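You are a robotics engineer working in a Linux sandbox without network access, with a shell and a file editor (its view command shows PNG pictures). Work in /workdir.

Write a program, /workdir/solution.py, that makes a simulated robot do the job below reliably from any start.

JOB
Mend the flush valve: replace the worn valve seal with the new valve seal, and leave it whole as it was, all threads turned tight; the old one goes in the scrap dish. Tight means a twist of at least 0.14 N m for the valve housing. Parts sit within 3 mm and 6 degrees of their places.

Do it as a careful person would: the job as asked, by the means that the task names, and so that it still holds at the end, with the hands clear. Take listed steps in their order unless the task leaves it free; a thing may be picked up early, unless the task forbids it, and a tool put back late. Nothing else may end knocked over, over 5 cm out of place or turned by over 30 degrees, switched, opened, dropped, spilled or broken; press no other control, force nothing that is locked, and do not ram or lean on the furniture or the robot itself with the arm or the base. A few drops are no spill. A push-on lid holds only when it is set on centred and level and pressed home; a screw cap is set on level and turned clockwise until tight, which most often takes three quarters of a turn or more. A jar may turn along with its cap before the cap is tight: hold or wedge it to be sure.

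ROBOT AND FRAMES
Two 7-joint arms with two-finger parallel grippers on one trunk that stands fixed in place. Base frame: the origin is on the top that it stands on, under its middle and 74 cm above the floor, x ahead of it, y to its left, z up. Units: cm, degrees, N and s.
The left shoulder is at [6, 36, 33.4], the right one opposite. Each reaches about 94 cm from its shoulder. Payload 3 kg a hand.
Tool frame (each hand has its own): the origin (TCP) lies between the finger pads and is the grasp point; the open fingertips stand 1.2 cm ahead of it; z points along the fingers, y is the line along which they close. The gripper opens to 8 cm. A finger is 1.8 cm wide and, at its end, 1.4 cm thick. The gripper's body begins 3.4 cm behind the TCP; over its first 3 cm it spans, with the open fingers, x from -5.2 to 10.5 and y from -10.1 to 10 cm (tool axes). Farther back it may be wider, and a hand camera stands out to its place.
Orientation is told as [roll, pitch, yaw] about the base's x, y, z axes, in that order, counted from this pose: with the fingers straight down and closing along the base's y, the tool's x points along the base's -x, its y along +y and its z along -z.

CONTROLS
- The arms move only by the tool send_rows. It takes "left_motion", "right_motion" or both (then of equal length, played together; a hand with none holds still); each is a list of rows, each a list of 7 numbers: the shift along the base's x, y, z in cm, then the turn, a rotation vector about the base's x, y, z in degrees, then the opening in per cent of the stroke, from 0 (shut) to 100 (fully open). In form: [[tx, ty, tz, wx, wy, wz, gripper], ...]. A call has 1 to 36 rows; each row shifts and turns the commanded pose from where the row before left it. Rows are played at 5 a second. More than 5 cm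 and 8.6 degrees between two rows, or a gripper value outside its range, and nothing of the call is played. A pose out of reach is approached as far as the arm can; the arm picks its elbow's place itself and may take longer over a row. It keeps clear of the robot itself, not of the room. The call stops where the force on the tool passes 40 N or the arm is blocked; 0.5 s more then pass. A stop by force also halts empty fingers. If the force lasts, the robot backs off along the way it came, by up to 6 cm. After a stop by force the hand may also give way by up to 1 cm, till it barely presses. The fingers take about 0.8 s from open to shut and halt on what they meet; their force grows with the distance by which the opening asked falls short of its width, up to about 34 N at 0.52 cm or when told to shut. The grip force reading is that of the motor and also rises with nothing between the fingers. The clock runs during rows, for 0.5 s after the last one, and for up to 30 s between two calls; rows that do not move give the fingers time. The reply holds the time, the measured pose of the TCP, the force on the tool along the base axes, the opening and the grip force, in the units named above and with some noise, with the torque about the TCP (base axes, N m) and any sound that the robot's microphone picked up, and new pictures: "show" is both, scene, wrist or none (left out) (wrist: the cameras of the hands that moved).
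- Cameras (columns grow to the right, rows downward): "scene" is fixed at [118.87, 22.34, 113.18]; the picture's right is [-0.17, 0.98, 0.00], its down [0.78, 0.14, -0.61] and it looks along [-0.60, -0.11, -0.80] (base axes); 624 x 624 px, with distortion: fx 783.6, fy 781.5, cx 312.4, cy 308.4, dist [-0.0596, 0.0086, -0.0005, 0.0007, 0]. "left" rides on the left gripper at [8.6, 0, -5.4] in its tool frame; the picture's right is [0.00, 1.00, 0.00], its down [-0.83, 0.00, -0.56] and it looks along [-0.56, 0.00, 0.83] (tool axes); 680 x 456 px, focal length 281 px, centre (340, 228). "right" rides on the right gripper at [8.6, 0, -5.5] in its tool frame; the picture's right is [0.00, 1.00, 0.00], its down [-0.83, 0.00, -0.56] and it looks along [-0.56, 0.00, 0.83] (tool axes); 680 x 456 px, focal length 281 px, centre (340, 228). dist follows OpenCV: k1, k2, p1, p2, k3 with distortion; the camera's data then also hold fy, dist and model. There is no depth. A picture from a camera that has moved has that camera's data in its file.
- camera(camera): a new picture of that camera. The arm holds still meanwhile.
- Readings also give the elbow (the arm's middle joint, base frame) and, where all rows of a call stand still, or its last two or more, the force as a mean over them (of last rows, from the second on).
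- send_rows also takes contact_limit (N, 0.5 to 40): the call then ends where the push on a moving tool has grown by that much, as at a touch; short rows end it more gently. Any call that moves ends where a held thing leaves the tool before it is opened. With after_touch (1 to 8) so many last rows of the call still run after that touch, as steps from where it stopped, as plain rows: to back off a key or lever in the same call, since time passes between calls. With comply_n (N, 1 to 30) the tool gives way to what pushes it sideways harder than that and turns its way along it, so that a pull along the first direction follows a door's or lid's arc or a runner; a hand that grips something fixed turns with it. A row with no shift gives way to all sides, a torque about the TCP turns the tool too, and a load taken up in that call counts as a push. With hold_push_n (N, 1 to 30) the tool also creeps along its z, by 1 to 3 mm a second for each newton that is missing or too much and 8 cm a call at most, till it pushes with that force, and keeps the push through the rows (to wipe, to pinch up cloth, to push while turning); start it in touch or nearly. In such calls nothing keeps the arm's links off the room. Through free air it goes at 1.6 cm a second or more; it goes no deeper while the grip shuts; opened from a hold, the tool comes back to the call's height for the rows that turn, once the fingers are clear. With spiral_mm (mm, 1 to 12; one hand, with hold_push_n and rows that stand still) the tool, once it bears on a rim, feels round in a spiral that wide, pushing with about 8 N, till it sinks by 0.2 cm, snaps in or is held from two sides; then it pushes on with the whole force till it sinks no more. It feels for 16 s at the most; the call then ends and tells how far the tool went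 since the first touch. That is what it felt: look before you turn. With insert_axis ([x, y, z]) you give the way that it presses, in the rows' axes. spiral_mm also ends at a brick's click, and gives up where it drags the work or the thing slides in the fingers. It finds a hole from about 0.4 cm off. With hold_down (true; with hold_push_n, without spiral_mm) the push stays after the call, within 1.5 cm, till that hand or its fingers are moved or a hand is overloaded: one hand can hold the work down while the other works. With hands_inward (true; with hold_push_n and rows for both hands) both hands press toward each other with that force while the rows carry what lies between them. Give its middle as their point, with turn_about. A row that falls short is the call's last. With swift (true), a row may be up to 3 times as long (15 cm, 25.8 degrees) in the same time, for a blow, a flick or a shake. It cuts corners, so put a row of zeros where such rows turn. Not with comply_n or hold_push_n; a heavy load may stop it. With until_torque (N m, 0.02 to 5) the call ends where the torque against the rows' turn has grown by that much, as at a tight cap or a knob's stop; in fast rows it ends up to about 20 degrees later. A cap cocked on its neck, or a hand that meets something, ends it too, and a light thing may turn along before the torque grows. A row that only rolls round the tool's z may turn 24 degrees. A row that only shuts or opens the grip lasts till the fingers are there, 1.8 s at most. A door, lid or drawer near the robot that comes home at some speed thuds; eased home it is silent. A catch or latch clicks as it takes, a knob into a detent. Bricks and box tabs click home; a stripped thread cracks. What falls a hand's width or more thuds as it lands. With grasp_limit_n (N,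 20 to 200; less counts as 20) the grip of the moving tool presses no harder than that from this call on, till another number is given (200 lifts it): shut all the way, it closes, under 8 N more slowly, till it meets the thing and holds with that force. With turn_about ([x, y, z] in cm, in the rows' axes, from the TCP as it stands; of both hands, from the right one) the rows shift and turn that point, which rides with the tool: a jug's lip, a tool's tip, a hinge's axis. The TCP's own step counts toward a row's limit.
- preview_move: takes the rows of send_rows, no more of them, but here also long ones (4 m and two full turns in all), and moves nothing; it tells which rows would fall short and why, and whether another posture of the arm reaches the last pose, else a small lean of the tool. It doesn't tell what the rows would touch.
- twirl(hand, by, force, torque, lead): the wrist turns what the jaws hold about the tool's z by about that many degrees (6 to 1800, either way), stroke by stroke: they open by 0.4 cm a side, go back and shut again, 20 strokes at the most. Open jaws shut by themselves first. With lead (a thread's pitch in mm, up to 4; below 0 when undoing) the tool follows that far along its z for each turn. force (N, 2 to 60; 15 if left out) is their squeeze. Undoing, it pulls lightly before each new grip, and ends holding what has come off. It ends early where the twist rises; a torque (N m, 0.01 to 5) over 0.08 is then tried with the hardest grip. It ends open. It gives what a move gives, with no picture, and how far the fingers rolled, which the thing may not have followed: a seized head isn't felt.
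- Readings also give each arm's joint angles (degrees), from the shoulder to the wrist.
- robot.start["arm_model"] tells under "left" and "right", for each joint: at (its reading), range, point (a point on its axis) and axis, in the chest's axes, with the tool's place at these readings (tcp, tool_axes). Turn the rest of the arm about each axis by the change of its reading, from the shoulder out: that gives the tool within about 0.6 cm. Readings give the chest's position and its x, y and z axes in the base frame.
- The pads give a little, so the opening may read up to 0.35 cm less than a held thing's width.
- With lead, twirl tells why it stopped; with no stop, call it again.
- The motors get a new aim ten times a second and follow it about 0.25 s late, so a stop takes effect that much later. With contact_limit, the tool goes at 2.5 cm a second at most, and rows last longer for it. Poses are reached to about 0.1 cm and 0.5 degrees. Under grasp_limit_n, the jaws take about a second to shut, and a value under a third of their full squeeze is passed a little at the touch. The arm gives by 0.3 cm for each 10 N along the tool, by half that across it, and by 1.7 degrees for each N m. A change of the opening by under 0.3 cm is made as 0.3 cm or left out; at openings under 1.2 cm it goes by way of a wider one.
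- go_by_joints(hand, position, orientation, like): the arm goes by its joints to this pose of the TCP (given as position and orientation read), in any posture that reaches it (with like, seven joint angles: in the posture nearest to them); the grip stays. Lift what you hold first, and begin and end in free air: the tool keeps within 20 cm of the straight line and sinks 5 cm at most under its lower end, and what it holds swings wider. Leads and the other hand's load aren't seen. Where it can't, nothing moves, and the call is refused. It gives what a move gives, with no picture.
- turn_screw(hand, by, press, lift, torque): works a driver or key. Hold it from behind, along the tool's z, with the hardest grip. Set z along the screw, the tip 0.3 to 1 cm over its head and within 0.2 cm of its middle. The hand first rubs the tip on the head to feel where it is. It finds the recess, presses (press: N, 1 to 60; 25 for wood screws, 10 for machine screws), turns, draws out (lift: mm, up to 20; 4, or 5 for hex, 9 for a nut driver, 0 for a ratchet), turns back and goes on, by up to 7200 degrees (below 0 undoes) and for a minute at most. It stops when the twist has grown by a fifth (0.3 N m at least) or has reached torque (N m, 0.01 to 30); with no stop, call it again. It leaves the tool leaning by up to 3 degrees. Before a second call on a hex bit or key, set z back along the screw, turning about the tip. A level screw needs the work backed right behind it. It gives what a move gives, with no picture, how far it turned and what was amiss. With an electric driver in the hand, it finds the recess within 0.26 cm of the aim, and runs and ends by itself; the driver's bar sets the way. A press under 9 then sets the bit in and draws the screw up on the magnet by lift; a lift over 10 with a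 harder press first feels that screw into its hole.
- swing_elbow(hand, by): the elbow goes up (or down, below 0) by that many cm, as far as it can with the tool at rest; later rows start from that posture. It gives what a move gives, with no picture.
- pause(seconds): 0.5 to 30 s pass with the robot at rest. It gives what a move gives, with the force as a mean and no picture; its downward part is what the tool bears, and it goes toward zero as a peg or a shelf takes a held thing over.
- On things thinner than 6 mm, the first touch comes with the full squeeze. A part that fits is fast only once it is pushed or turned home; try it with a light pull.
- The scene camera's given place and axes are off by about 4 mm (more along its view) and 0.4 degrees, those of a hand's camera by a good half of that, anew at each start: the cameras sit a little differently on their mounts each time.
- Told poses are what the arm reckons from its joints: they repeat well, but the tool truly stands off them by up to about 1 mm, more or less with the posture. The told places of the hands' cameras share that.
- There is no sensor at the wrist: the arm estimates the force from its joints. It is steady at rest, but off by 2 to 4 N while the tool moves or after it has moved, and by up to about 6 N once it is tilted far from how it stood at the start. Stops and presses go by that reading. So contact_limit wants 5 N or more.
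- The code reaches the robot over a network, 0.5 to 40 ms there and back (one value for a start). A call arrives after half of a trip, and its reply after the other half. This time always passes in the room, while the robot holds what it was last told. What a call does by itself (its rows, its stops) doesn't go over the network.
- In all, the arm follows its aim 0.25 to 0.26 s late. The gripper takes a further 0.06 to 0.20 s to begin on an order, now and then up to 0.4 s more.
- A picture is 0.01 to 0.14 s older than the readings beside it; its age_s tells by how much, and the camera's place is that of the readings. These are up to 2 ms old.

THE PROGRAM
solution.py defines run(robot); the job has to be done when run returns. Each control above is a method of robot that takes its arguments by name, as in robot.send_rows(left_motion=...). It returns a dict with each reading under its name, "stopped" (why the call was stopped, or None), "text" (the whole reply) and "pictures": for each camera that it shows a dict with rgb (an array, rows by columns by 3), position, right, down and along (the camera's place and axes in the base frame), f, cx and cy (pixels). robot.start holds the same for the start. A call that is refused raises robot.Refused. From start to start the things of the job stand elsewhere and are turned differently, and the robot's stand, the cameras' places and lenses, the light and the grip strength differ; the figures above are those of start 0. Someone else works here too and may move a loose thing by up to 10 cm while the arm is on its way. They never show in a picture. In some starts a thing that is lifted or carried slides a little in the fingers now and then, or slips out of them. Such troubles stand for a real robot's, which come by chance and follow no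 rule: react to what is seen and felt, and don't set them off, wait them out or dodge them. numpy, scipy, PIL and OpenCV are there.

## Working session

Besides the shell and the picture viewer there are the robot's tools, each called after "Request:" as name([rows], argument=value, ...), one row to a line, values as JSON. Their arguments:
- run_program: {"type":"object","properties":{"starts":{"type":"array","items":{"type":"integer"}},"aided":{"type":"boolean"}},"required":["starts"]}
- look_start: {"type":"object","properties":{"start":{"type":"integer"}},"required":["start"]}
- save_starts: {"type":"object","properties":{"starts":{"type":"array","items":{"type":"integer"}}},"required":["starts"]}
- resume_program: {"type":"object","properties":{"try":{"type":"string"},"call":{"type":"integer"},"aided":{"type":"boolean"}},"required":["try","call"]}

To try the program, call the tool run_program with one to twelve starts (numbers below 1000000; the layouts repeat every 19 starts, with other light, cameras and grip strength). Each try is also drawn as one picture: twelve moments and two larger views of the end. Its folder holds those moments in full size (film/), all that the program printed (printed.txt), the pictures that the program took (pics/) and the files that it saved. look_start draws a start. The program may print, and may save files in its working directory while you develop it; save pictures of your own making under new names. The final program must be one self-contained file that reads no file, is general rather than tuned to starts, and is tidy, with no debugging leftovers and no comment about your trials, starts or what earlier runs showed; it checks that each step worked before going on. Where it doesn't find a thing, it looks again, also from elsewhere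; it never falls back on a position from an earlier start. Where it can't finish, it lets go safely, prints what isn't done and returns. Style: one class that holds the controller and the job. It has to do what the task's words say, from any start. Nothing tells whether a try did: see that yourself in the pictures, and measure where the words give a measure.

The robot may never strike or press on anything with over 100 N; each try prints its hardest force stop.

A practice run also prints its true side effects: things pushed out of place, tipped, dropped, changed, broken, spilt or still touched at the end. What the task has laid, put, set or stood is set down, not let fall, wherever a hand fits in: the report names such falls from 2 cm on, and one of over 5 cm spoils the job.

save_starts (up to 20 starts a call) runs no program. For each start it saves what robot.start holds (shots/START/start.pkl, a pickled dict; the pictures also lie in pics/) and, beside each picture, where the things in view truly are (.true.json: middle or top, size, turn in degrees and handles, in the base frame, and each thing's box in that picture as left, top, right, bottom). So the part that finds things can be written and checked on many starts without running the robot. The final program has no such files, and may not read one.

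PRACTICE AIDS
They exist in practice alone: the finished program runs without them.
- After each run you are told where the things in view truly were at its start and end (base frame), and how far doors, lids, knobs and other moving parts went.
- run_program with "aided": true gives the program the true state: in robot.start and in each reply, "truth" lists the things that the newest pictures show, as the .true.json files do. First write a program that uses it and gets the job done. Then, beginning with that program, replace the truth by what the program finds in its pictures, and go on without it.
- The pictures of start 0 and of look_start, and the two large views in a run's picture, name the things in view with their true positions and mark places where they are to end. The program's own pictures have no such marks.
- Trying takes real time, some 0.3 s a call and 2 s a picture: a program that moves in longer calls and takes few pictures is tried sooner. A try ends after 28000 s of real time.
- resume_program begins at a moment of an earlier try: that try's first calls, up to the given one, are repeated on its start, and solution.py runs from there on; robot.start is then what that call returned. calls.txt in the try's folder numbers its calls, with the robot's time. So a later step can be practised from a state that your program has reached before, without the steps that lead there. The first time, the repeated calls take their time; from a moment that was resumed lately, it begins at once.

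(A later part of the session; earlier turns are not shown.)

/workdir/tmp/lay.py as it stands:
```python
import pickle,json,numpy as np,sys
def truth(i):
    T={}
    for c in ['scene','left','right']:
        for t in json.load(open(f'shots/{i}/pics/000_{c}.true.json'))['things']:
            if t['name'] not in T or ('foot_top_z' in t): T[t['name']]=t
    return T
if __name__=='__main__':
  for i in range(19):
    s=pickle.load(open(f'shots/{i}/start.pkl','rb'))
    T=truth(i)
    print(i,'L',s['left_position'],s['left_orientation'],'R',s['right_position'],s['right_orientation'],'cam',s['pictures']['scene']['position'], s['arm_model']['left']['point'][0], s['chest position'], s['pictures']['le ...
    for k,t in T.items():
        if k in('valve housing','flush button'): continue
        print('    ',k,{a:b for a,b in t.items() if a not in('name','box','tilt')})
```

```bash
cd /workdir; ls; ls src dev tmp runs; cat src/a_head.py
```

```text
dev
pics
runs
shots
solution.py
src
start0
tmp
dev:
e1.py
e10.py
e11.py
e12.py
e13.py
e14.py
e15.py
e16.py
e17.py
e2.py
e3.py
e4.py
e5.py
e6.py
e7.py
e8.py
e9.py
kin.py
xlib.py

runs:
002_start0
003_start0
004_start16
005_start16
006_start16
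007_start16
008_start16
009_start16
010_start16
011_start16
012_start16
013_start16
014_start16
015_start16
016_start16
017_start16
018_start16
019_start16

src:
a_head.py
c_kin.py

tmp:
cam.py
lay.py
leaf.png
m.png
m0.png
m1.png
m2.png
m3.png
mont.py
o.png
out.sh
plan1.py
plan2.py
plan3.py
plan4.py
prof.py
t.py
"""Mend the flush valve: strip it, change its seal and build it up again.

Lengths are in cm, angles in degrees, forces in N; poses are 4 x 4 matrices in the base frame.
"""
import itertools

import cv2
import numpy as np
from scipy import ndimage
from scipy.spatial.transform import Rotation

HANDS = ("left", "right")
OTHER = {"left": "right", "right": "left"}
SIDEWAYS = np.array([0.0, 1.0, 0.0])
UP = np.array([0.0, 0.0, 1.0])
FINGERS_DOWN = np.diag([-1.0, 1.0, -1.0])

# Balls that cover the right wrist and hand (the left is their mirror image):
# x, y, z in the tool frame, and radius.
HAND_BALLS = np.array(
    [(0, 0, -b, 4.9) for b in (13.5, 19, 25)]
    + [(0, y, -b, 2.4) for y in (-8, -4, 0, 4, 8) for b in (5.4, 8.5)]
    + [(0, y, -b, 1.4) for y in (-4.8, 4.8) for b in (0, 2.5)]
    + [(0, -7, -13, 2.8), (-4, 0, -6, 2.2), (9.3, 0, -6.3, 2.0), (5.5, 0, -8, 1.2)])
# Upright cylinders that cover the trunk and the arms' columns: x, y, radius, top.
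TRUNK_POSTS = [(1, 0, 7.5, 16), (-3, 0, 3.0, 120),
               (6, 36, 7, 36), (1, 36, 11, 8), (6, -36, 7, 36), (1, -36, 11, 8)]
# The same for the things of the job: radius, top.
THING_POSTS = {"valve": [(7.0, 1.3), (2.9, 14.3)], "dish": [(7.2, 2.2)], "seal": [(7.2, 1.8)],
               "button": [(2.1, 1.9)], "housing": [(2.9, 10.2)], "plunger": [(2.2, 6.4)]}

# The map of the table top: corner, cell size and number of cells along x, y and z.
MAP_CORNER = np.array([-30.0, -90.0, 0.0])
MAP_CELL = 1.5
MAP_SHAPE = (88, 121, 32)


def cross_matrix(axis):
    return np.cross(np.eye(3), axis)


def spin(axis, degrees):
    """Rotation matrices about one unit axis."""
    k = cross_matrix(axis)
    angle = np.radians(np.asarray(degrees, float))[..., None, None]
    return np.eye(3) + np.sin(angle) * k + (1 - np.cos(angle)) * (k @ k)


def apply(matrix, vector):
    return (matrix @ np.asarray(vector)[..., None])[..., 0]


def transposed(matrix):
    return np.swapaxes(matrix, -1, -2)


def wrapped(degrees, period=360):
    return (degrees + period / 2) % period - period / 2


def heading(azimuth):
    return apply(spin(UP, azimuth), np.array([1.0, 0.0, 0.0]))


def at_height(place, z):
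    return np.array([place[0], place[1], z], float)


def make_pose(position, rotation):
    position, rotation = np.asarray(position, float), np.asarray(rotation, float)
    pose = np.zeros(np.broadcast_shapes(position.shape[:-1], rotation.shape[:-2]) + (4, 4))
    pose[..., :3, :3], pose[..., :3, 3], pose[..., 3, 3] = rotation, position, 1
    return pose


def hand_pose(position, azimuth, lean=0.0):
    """The hand leans from upright till it points along the azimuth; its camera is on that side."""
    return make_pose(position, spin(UP, azimuth + 180) @ spin(SIDEWAYS, lean) @ FINGERS_DOWN)


def shifted(pose, shift):
    return make_pose(pose[..., :3, 3] + shift, pose[..., :3, :3])


def lifted_to(pose, z):
    return shifted(pose, UP * (z - pose[2, 3]))


def turn_between(first, second):
    return Rotation.from_matrix(second[:3, :3] @ first[:3, :3].T).as_rotvec(degrees=True)


def line(first, second, step=4.0, turn_step=8.0):
    """Evenly spaced poses from just after the first up to the second."""
    shift, turn = second[:3, 3] - first[:3, 3], turn_between(first, second)
    count = int(np.ceil(max(np.linalg.norm(shift) / step, np.linalg.norm(turn) / turn_step, 1)))
    part = np.arange(1, count + 1)[:, None] / count
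    turns = Rotation.from_rotvec(part * turn, degrees=True).as_matrix()
    return make_pose(first[:3, 3] + part * shift, turns @ first[:3, :3])


def polyline(*poses):
    return np.concatenate([poses[0][None]] + [line(a, b) for a, b in zip(poses, poses[1:])])


def padded(paths):
    """Paths in one array, the shorter ones resting at their ends."""
    longest = max(len(path) for path in paths)
    return np.array([path[np.minimum(np.arange(longest), len(path) - 1)] for path in paths])


def ball_gaps(first, second):
    """The gap between each ball of one set and each of another; a ball is x, y, z and radius."""
    a, b = first[..., :3], second[..., :3]
    squares = (a ** 2).sum(-1)[..., :, None] + (b ** 2).sum(-1)[..., None, :] - 2 * a @ transposed(b)
    return np.sqrt(np.maximum(squares, 0)) - first[..., :, None, 3] - second[..., None, :, 3]


def angle_about(axis, first, second):
    """The turn about the axis that takes the first vector towards the second."""
    flat = (first * second).sum(-1) - (first @ axis) * (second @ axis)
    return np.degrees(np.arctan2(np.cross(first, second) @ axis, flat))


def two_turns(outer, inner, source, goal, branch):
    """Turns about two crossing axes that take source to goal, and whether there are any."""
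    cosine, normal = outer @ inner, np.cross(outer, inner)
    a = (cosine * (source @ inner) - goal @ outer) / (cosine ** 2 - 1)
    b = (cosine * (goal @ outer) - source @ inner) / (cosine ** 2 - 1)
    rest = ((goal * goal).sum(-1) - a ** 2 - b ** 2 - 2 * a * b * cosine) / (normal @ normal)
    middle = a[:, None] * outer + b[:, None] * inner
    middle += branch * np.sqrt(np.maximum(rest, 0))[:, None] * normal
    return angle_about(outer, middle, goal), angle_about(inner, source, middle), rest >= 0
```

```bash
cd /workdir; cat src/c_kin.py; cat tmp/plan1.py; cat dev/xlib.py
```

```text
    # ------------------------------------------------------------------ the arms' geometry

    def read_arm(self, hand):
        """The arm's joints and the balls that cover it, as they stand at the start."""
        model = self.robot.start["arm_model"][hand]
        chest = np.array(self.robot.start["chest position"])
        points, axes = np.array(model["point"]) + chest, np.array(model["axis"])
        axes /= np.linalg.norm(axes, axis=1)[:, None]
        tool = make_pose(model["tcp"] + chest, np.transpose(model["tool_axes"]))
        twists = np.zeros((7, 4, 4))
        for twist, axis, point in zip(twists, axes, points):
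            twist[:3, :3], twist[:3, 3] = cross_matrix(axis), -np.cross(axis, point)
        shoulder, elbow, wrist = points[0], points[3], points[4]
        upper = axes[2] * np.sign(axes[2] @ (elbow - shoulder))
        fore = axes[4] * np.sign(axes[4] @ (wrist - elbow))
        mirror = 1 if hand == "right" else -1
        inwards = mirror * axes[5]
        balls = [(0, shoulder + 7 * axes[1], 6.0), (0, shoulder - 7 * axes[1], 6.0),
                 (2, shoulder + 13 * upper, 7.0), (2, shoulder + 24 * upper, 6.5),
                 (3, elbow + 5.3 * axes[3], 6.0), (3, elbow - 5.3 * axes[3], 6.0),
                 (3, wrist - 32 * fore, 6.3), (3, wrist - 24 * fore, 6.0),
                 (4, wrist - 16 * fore + 4 * inwards, 5.5), (4, wrist - 8 * fore + 8 * inwards, 4.5),
                 (4, wrist + 7 * inwards, 5.8), (5, wrist, 5.5)]
        arm_count = len(balls)
        balls += [(6, (tool @ [x, mirror * y, z, 1])[:3], radius) for x, y, z, radius in HAND_BALLS]
        limits = np.array(model["range"])
        limits[3, 0] = max(limits[3, 0], 30)  # a stretched arm neither steers nor feels well
        return dict(at=np.array(model["at"]), limits=limits, points=points, axes=axes, tool=tool,
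                    twists=twists, squares=twists @ twists, arm_count=arm_count,
                    links=np.array([ball[0] for ball in balls]),
                    centres=np.array([[*ball[1], 1] for ball in balls]),
                    radii=np.array([ball[2] for ball in balls]))

    def link_motions(self, hand, joints):
        """How each link has moved from where it stood at the start."""
        arm = self.arms[hand]
        angle = np.radians(joints - arm["at"])[..., None, None]
        links = np.eye(4) + np.sin(angle) * arm["twists"] + (1 - np.cos(angle)) * arm["squares"]
        for j in range(1, 7):
            links[..., j, :, :] = links[..., j - 1, :, :] @ links[..., j, :, :]
        return links

    def balls(self, hand, joints):
        """Centre and radius of the balls that cover the arm at these joint angles."""
        arm = self.arms[hand]
        balls = apply(self.link_motions(hand, joints)[..., arm["links"], :, :], arm["centres"])
        balls[..., 3] = arm["radii"]
        return balls

    def postures(self, hand, poses):
        """The postures that reach each pose, sampled over the last joint: pose numbers, angles."""
        arm = self.arms[hand]
        axes, limits, at = arm["axes"], arm["limits"], arm["at"]
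        shoulder, elbow, wrist, flange = arm["points"][[0, 3, 4, 6]]
        samples = np.arange(limits[6, 0] + 8, limits[6, 1] - 7, 8.0) - at[6]
        number, q7 = np.repeat(np.arange(len(poses)), len(samples)), np.tile(samples, len(poses))
        back = spin(axes[6], -q7)
        motion = poses[number] @ np.linalg.inv(arm["tool"])
        motion = motion @ make_pose(flange - back @ flange, back)
        goal = apply(transposed(motion[:, :3, :3]), shoulder - motion[:, :3, 3]) - wrist
        fore, upper = wrist - elbow, shoulder - elbow
        cosine = (fore @ fore + upper @ upper - (goal ** 2).sum(1))
        cosine /= 2 * np.linalg.norm(fore) * np.linalg.norm(upper)
        q4 = angle_about(axes[3], fore, upper) - np.degrees(np.arccos(np.clip(cosine, -1, 1)))
        bend = spin(axes[3], q4)
        bent = transposed(bend) @ upper - fore
        numbers, solutions, middle = [], [], limits.mean(1)
        for wrist_branch in (1, -1):
            q5, q6, wrist_ok = two_turns(axes[4], axes[5], goal, bent, wrist_branch)
            rest = motion[:, :3, :3] @ transposed(bend @ spin(axes[4], q5) @ spin(axes[5], q6))
            for branch in (1, -1):
                q1, q2, shoulder_ok = two_turns(axes[0], axes[1], axes[2], rest @ axes[2], branch)
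                roll = transposed(spin(axes[0], q1) @ spin(axes[1], q2)) @ rest
                q3 = angle_about(axes[2], axes[3], roll @ axes[3])
                joints = wrapped(np.stack([q1, q2, q3, q4, q5, q6, q7], 1) + at - middle) + middle
                ok = wrist_ok & shoulder_ok & (abs(cosine) < 1)
                ok &= ((joints > limits[:, 0]) & (joints < limits[:, 1])).all(1)
                numbers.append(number[ok])
                solutions.append(joints[ok])
        return np.concatenate(numbers), np.concatenate(solutions)

    def follow(self, hand, joints, paths):
        """The joint angles along paths, moving the joints as little as may be, and the miss."""
        arm = self.arms[hand]
        trace, misses = [], []
        for k in range(paths.shape[1]):
            for _ in range(3):
                links = self.link_motions(hand, joints)
                tool = links[:, 6] @ arm["tool"]
                axes = apply(links[..., :3, :3], arm["axes"])
                points = apply(links[..., :3, :3], arm["points"]) + links[..., :3, 3]
                rates = np.concatenate([np.cross(axes, tool[:, None, :3, 3] - points), 30 * axes], 2)
                turn = np.cross(tool[:, :3, :3], paths[:, k, :3, :3], axis=1).sum(2) / 2
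                error = np.concatenate([paths[:, k, :3, 3] - tool[:, :3, 3], 30 * turn], 1)
                damped = transposed(rates) @ rates + np.eye(6)
                change = np.degrees(rates @ np.linalg.solve(damped, error[..., None]))[..., 0]
                joints = joints + np.clip(change, -12, 12)
            trace.append(joints)
            misses.append(np.linalg.norm(error, axis=1))
        return np.stack(trace, 1), np.stack(misses, 1)

    # ------------------------------------------------------------------ planning

    def room(self, points, skip=()):
        """How far points are from all that stands on the table, bar the things named."""
        cells = np.moveaxis((points - MAP_CORNER) / MAP_CELL, -1, 0)
        room = ndimage.map_coordinates(self.free_space, cells, order=1, mode="nearest")
        posts = TRUNK_POSTS + [(*place[:2], *post) for name, place in self.places.items()
                               if name not in skip for post in THING_POSTS[name]]
        for x, y, radius, top in posts:
            aside = np.hypot(points[..., 0] - x, points[..., 1] - y) - radius
            room = np.minimum(room, np.hypot(np.maximum(aside, 0), np.maximum(points[..., 2] - top, 0)))
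        return room

    def margin(self, hand, joints, other, skip=(), close_work=False, hang=0.0):
        """What a posture has to spare, in cm, to the room, the other arm's balls and its limits.

        In close work the two hands are placed to fit each other, so only their arms are kept apart.
        A held thing hangs that far below the fingers.
        """
        arm = self.arms[hand]
        count = arm["arm_count"]
        balls = self.balls(hand, joints)
        centres, radii = balls[..., :3], arm["radii"]
        gaps = self.room(centres, skip) - radii - 1.0
        gaps[..., :count] = np.minimum(gaps[..., :count] - 1.5, centres[..., :count, 2] - radii[:count] - 1)
        gaps[..., :3] = np.inf  # these sit on the arm's own column
        gaps[..., 9:] = np.minimum(gaps[..., 9:], ball_gaps(balls[..., 9:, :], balls[..., :4, :]).min(-1) - 1.5)
        if other is not None:
            apart = ball_gaps(balls, other.reshape(-1, 4)) - 2.0
            if close_work:
                apart[..., count:, np.arange(apart.shape[-1]) % len(radii) >= count] = np.inf
            gaps = np.minimum(gaps, apart.min(-1))
        spare = gaps.min(-1)
        if hang:
            tool = (self.link_motions(hand, joints)[..., 6, :, :] @ arm["tool"])[..., :3, 3]
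            size = 7.0 if hang > 10 else 3.0
            spare = np.minimum(spare, self.room(tool - UP * (hang - 1), skip) - size)
        slack = np.minimum(joints - arm["limits"][:, 0], arm["limits"][:, 1] - joints).min(-1)
        return np.minimum(spare, (slack - 4) / 4)

    def rate(self, hand, joints, paths, other, **conditions):
        """Follow paths from postures: the joint angles, and the margin at each pose."""
        trace, misses = self.follow(hand, joints, paths)
        margins = self.margin(hand, trace, other, **conditions)
        return trace, np.where(misses > 0.3, -9.0, margins)

    def options(self, hand, paths, other=None, **conditions):
        """The best way to follow each of these paths, best first, if it has any."""
        paths = padded(paths)
        numbers, joints = self.postures(hand, paths[:, 0])
        if len(numbers) == 0:
            return []
        unease = np.linalg.norm((joints - self.arms[hand]["limits"].mean(1)) * UNEASE, axis=1)
        margins = self.margin(hand, joints, other, **conditions)
        order = np.argsort(unease - np.minimum(margins, 3))
        order = order[margins[order] >= 0]
        order = np.concatenate([order[numbers[order] == n][:8] for n in range(len(paths))])
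        if len(order) == 0:
            return []
        numbers, joints, unease = numbers[order], joints[order], unease[order]
        trace, margins = self.rate(hand, joints, paths[numbers], other, **conditions)
        margins = margins.min(1)
        merits = np.minimum(margins, 3) - unease
        best = {}
        for i in np.argsort(-merits):
            if margins[i] >= 0:
                best.setdefault(numbers[i], dict(hand=hand, number=numbers[i], path=paths[numbers[i]],
                                                 trace=trace[i], margin=margins[i], merit=merits[i],
                                                 conditions=conditions))
        return list(best.values())

import sys,pickle,time,types
sys.path[:0]=['tmp']
from lay import truth
src=open('src/a_head.py').read()+"UNEASE=np.array([.003,.008,.006,.004,.005,.003,.004])\nclass J:\n"+open('src/c_kin.py').read()
exec(src)
def make(i):
    s=pickle.load(open(f'shots/{i}/start.pkl','rb')); T=truth(i)
    j=J(); j.robot=types.SimpleNamespace(start=s); j.arms={h:j.read_arm(h) for h in HANDS}
    g=lambda n:np.array((T[n].get('centre') or T[n].get('top'))[:2]+[0])
    j.places={'valve':g('valve base'),'seal':g('new valve seal'),'dish':g('scrap dish')}
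    L=T.get('valve leaflet') or dict(centre=[22.7,5.3],yaw=100)
    P=np.stack(np.meshgrid(*[np.arange(n) for n in MAP_SHAPE],indexing='ij'),-1)*MAP_CELL+MAP_CORNER
    c=np.array(L['centre'][:2]+[0]); u=heading(L['yaw']); v=heading(L['yaw']+90)
    if v@(c-j.places['valve'])<0: v=-v
    a=(P-c)@u; b=(P-c)@v
    occ=(abs(a)<22)&(abs(b)<10.5)&(P[...,2]<np.minimum(27.5,(b+11.5)*26.5/12))
    if 'small washing basket' in T: occ|=(abs(P[...,0]-41)<15)&(abs(P[...,1]-65)<10.5)&(P[...,2]<14)
    j.free_space=ndimage.distance_transform_edt(~occ)*MAP_CELL
    return j
AZ=np.arange(0,360,15.)
def upright(j,h,place,z0,z1,skip,lean=0):
    return j.options(h,[polyline(hand_pose(at_height(place,z0),a,lean),hand_pose(at_height(place,z1),a,lean)) for a in AZ],skip=skip)
def pair(j,V):
    out={}
    for h in HANDS:
        w=OTHER[h]
        paths=[polyline(hand_pose(at_height(V,20)-12*heading(a),a,90),hand_pose(at_height(V,7)-12*heading(a),a,90),hand_pose(at_height(V,7),a,90),hand_pose(at_height(V,12.6),a,90)) for a in AZ]
        A=[];D=[]
        for o in j.options(h,paths,skip=('valve',)):
            a=AZ[o['number']]; B=j.balls(h,o['trace'][::2])
            r=j.options(w,[polyline(hand_pose(at_height(V,22),a+d),hand_pose(at_height(V,13.8),a+d)) for d in(-40,-20,0,20,40)],B,skip=('valve',),close_work=True)
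            if r: A.append((a,round(min(o['margin'],r[0]['margin']),1),round(o['merit']+r[0]['merit'],1)))
            r=j.options(w,[polyline(hand_pose(at_height(V,20),a+180+d,45),hand_pose(at_height(V,4.9),a+180+d,45)) for d in(-20,0,20)],B,skip=('valve',),close_work=True)
            if r: D.append((a,round(min(o['margin'],r[0]['margin']),1),round(o['merit']+r[0]['merit'],1)))
        out[h]=(A,D)
    return out
if __name__=='__main__':
  for i in range(19):
    j=make(i); t=time.time()
    print('==',i,{k:v[:2].tolist() for k,v in j.places.items()})
    for n,z0,z1,lean in [('valve',24,11,0),('seal',18,1.7,0),('seal',18,1.7,30),('dish',18,2,45)]:
        print('   ',n,lean,[(h,len(o),round(max([x['margin'] for x in o],default=-1),1)) for h in HANDS for o in [upright(j,h,j.places[n],z0,z1,(n,),lean)]],end='')
    print()
    for h,(A,D) in pair(j,j.places['valve']).items():
        f=lambda L:' '.join(f'{a:.0f}:{m}/{r}' for a,m,r in sorted(L,key=lambda x:-x[2])[:5])
        print('    H',h,'A',len(A),f(A),'| D',len(D),f(D))
    print('    t',round(time.time()-t,1))
import numpy as np, cv2, json, pickle, time
from scipy.spatial.transform import Rotation as Rot
R0=np.diag([-1.,1.,-1.])
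def rpy2R(o): return Rot.from_euler('xyz',o,degrees=True).as_matrix()@R0
def R2rpy(R): return Rot.from_matrix(R@R0.T).as_euler('xyz',degrees=True)
def tilted(yaw,tilt=0.,roll=0.):
    # camera side is -x at yaw 0; tilt>0 raises the camera side
    return (Rot.from_euler('z',yaw,degrees=True)*Rot.from_euler('y',tilt,degrees=True)*Rot.from_euler('x',roll,degrees=True)).as_matrix()@R0
class X:
    def __init__(s,robot):
        s.r=robot; s.last=robot.start; s.grip={h:(100. if robot.start[h+'_gripper_width']>7.8 else (0. if robot.start[h+'_grasp_force']>3 else robot.start[h+'_gripper_width']/.08)) for h in('left','right')}; s.n=0
        s.truth={}; s.upd(robot.start)
    def upd(s,r,tag=None,h=None):
        s.last=r
        for t in (r.get('truth') or []):
            if t['name'] not in s.truth or 'foot_top_z' in t: s.truth[t['name']]=t
        if tag:
            print(tag,'t',r['clock'],'stop',r['stopped'],*[r.get(h+'_'+k) for k in('position','orientation','force','ft_torque','gripper_width','grasp_force','joint angles')])
            ex=[l for l in r['text'].split('\n') if not l.startswith(("left_","right_","chest","clock","left joints","right joints","stops so"))]
            if ex: print('    ',ex)
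        return r
    def pos(s,h): return np.array(s.last[h+'_position'],float)
    def rot(s,h): return rpy2R(s.last[h+'_orientation'])
    def rows(s,h,p,R=None,g=None,v=4.,w=8.,settle=1):
        d=np.asarray(p,float)-s.pos(h)
        rv=np.zeros(3) if R is None else Rot.from_matrix(R@s.rot(h).T).as_rotvec(degrees=True)
        n=max(1,int(np.ceil(max(np.linalg.norm(d)/v,np.linalg.norm(rv)/w))))
        if g is not None: s.grip[h]=g
        return [[*(d/n),*(rv/n),s.grip[h]] for _ in range(n)]+[[0,0,0,0,0,0,s.grip[h]]]*settle
    def send(s,h,rows,tag='send',**k):
        rows=[[float(x) for x in r] for r in rows]
        for i in range(0,len(rows),36):
            r=s.upd(s.r.send_rows(**{h+'_motion':rows[i:i+36]},**k),tag,h)
            if r['stopped']: break
        return r
    def move(s,h,p,R=None,g=None,v=4.,w=8.,settle=1,tag='move',**k):
        return s.send(h,s.rows(h,p,R,g,v,w,settle),tag,**k)
    def jaw(s,h,g,**k):
        s.grip[h]=g
        return s.send(h,[[0,0,0,0,0,0,g]]*2,k.pop('tag',None),**k)
    def look(s,c,name):
        r=s.r.camera(camera=c); p=r['pictures'][c]
        if 'left_position' in r: s.upd(r)
        d=dict(p); d['state']={k:v for k,v in s.last.items() if k not in('pictures',)}; d['truth']=r.get('truth')
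        pickle.dump(d,open(f'{name}.pkl','wb'))
        cv2.imwrite(f'{name}.png',p['rgb'][:,:,::-1])
        return p
    def tr(s,*names):
        for n,t in s.truth.items():
            if not names or any(a in n for a in names): print('   T',n,t.get('centre'),t.get('size'),'yaw',t.get('yaw'),'tilt',t.get('tilt'),t.get('foot_top_z'))
    def goj(s,h,p,R,like=None):
        k={} if like is None else dict(like=[float(a) for a in like])
        return s.upd(s.r.go_by_joints(hand=h,position=[float(a) for a in p],orientation=[float(a) for a in R2rpy(R)],**k),'goj',h)
def side(az,th): return tilted(az+180,th)
def brief(x,*names):
    print('   T',' | '.join(f"{n.split()[-1]} {t['centre']} y{t['yaw']} t{t['tilt']} {t['foot_top_z']}" for n,t in x.truth.items() if any(a in n for a in names) and 'tilt' in t))
```

```bash
cd /workdir; cat tmp/cam.py tmp/lay.py tmp/mont.py tmp/out.sh; cat tmp/plan4.py; ls runs/011_start16 runs/011_start16/*/ | head -70; python -c "
import json
d=json.load(open('shots/16/pics/000_scene.true.json'))
print(json.dumps(d)[:3000])"
```

```text
import numpy as np, cv2
def project(p,P):
    P=np.asarray(P,float)-np.asarray(p['position'])
    z=P@np.asarray(p['along']); x=P@np.asarray(p['right'])/z; y=P@np.asarray(p['down'])/z
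    if 'dist' in p and p['dist'] is not None:
        k1,k2,p1,p2,k3=p['dist']; r2=x*x+y*y; g=1+k1*r2+k2*r2*r2+k3*r2**3
        x,y=x*g+2*p1*x*y+p2*(r2+2*x*x), y*g+p1*(r2+2*y*y)+2*p2*x*y
    u=p['f']*x+p['cx']; v=p.get('fy',p['f'])*y+p['cy']
    u=np.where(z>0,u,-1e4)
    return np.stack([u,v],-1)
def ortho(p,x0,x1,y0,y1,res,z=0):
    xs=np.arange(x1,x0,-res); ys=np.arange(y1,y0,-res)
    X,Y=np.meshgrid(xs,ys,indexing='ij')
    uv=project(p,np.stack([X,Y,X*0+z],-1)).astype(np.float32)
    return cv2.remap(p['rgb'],uv[...,0],uv[...,1],cv2.INTER_LINEAR)
import pickle,json,numpy as np,sys
def truth(i):
    T={}
    for c in ['scene','left','right']:
        for t in json.load(open(f'shots/{i}/pics/000_{c}.true.json'))['things']:
            if t['name'] not in T or ('foot_top_z' in t): T[t['name']]=t
    return T
if __name__=='__main__':
  for i in range(19):
    s=pickle.load(open(f'shots/{i}/start.pkl','rb'))
    T=truth(i)
    print(i,'L',s['left_position'],s['left_orientation'],'R',s['right_position'],s['right_orientation'],'cam',s['pictures']['scene']['position'], s['arm_model']['left']['point'][0], s['chest position'], s['pictures']['left']['f'],s['pictures']['left']['rgb'].shape)
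    for k,t in T.items():
        if k in('valve housing','flush button'): continue
        print('    ',k,{a:b for a,b in t.items() if a not in('name','box','tilt')})
import sys,cv2,numpy as np
out=sys.argv[1]; cols=int(sys.argv[2]); fs=sys.argv[3:]
ims=[cv2.imread(f) for f in fs]
H=max(i.shape[0] for i in ims);W=max(i.shape[1] for i in ims)
o=[]
for f,i in zip(fs,ims):
    c=np.zeros((H,W,3),np.uint8);c[:i.shape[0],:i.shape[1]]=i
    cv2.putText(c,f.split('/')[-1][:-4],(5,20),0,.6,(0,0,255),2);o.append(c)
while len(o)%cols:o.append(o[0]*0)
cv2.imwrite(out,np.vstack([np.hstack(o[k:k+cols]) for k in range(0,len(o),cols)]))
#!/bin/bash
d=$(ls -d /workdir/runs/* | tail -1); echo $d; grep -v "^     \[.stopped" $d/printed.txt | sed 's/stopped in row \([0-9]*\).*got/STOP\1/' | cut -c1-${1:-200}; tail -1 $d/calls.txt
exec(open('tmp/plan1.py').read().split("if __name__")[0])
for i in (2,5,15,9,13,0,10):
    j=make(i)
    print('==',i,{k:v[:2].tolist() for k,v in j.places.items()})
    for n,z0,z1,leans in [('valve',24,11,(0,20,40)),('seal',17,1.8,(-15,0,20,40))]:
        for lean in leans:
            print('   ',n,lean,[(h,len(o),[(int(AZ[x['number']]),round(x['margin'],1)) for x in o[:3]]) for h in HANDS for o in [upright(j,h,j.places[n],z0,z1,(n,),lean)]])
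for i in (2,5,15,18):
    j=make(i); home=j.places['valve']
    print('==',i)
    t=time.time()
    for x in range(14,60,6):
        row=''
        for y in range(-30,40,6):
            V=np.array([x,y,0.])
            if j.room(V[None],('valve',))[0]<9: row+='   .  '; continue
            r=pair(j,V)
            a=max([m for h in HANDS for _,m,_ in r[h][0]],default=-1); d=max([m for h in HANDS for _,m,_ in r[h][1]],default=-1)
            row+=' %5.1f'%min(a,d)
        print('%3d'%x,row)
    print(time.time()-t)
runs/011_start16:
calls.txt
film
film.png
k0.pkl
k0.png
k1.pkl
k1.png
k10.pkl
k10.png
k2.pkl
k2.png
k3.pkl
k3.png
k4.pkl
k4.png
k5.pkl
k5.png
k6.pkl
k6.png
k7.pkl
k7.png
k8.pkl
k8.png
k9.pkl
k9.png
pics
printed.txt
solution.py

runs/011_start16/film/:
00_212s.png
01_223s.png
02_223s.png
03_235s.png
04_248s.png
05_261s.png
06_261s.png
07_278s.png
08_285s.png
09_301s.png
10_301s.png
11_306s.png

runs/011_start16/pics/:
192_right.json
192_right.png
198_left.json
198_left.png
215_right.json
215_right.png
216_left.json
216_left.png
223_right.json
223_right.png
226_right.json
226_right.png
227_scene.json
227_scene.png
230_right.json
230_right.png
234_right.json
234_right.png
238_right.json
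238_right.png
240_right.json
240_right.png
242_right.json
242_right.png
{"time_s": 0.0, "things": [{"name": "valve base", "centre": [49.8, -15.3, 6.9], "size": [11.6, 8.4, 13.8], "yaw": 46.0, "tilt": 0, "foot_top_z": [0.0, 13.8], "box": [194, 394, 271, 442]}, {"name": "new valve seal", "centre": [39.6, -35.1, 1.1], "size": [4.6, 4.4, 1.4], "yaw": 62.0, "tilt": 0, "foot_top_z": [0.4, 1.8], "box": [78, 422, 108, 449]}, {"name": "valve housing", "centre": [49.8, -15.3, 7.3], "size": [5.7, 5.7, 10.2], "yaw": 46.0, "tilt": 0, "foot_top_z": [2.2, 12.4], "box": [209, 358, 250, 424]}, {"name": "flush button", "centre": [49.8, -15.3, 13.4], "size": [4.2, 4.2, 1.9], "yaw": 46.0, "tilt": 0, "foot_top_z": [12.4, 14.3], "box": [212, 346, 241, 374]}, {"name": "scrap dish", "top": [46.8, 24.8, 0.4], "size": [10.0, 10.0], "yaw": -105.0}, {"name": "spares tray", "centre": [39.6, -35.1, 0.6], "size": [11.0, 11.0, 1.1], "yaw": 62.0, "tilt": 0, "foot_top_z": [0.0, 1.1], "box": [52, 406, 131, 470]}, {"name": "scrap dish", "centre": [46.8, 24.8, 1.1], "size": [11.0, 11.0, 2.2], "yaw": 75.0, "tilt": 0, "foot_top_z": [0.0, 2.2], "box": [361, 290, 431, 338]}, {"name": "valve leaflet", "centre": [22.7, 5.3, 13.3], "size": [42.0, 19.3, 26.5], "yaw": 97.0, "tilt": 0, "foot_top_z": [0.0, 26.5], "box": [121, 144, 348, 367]}]}
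```

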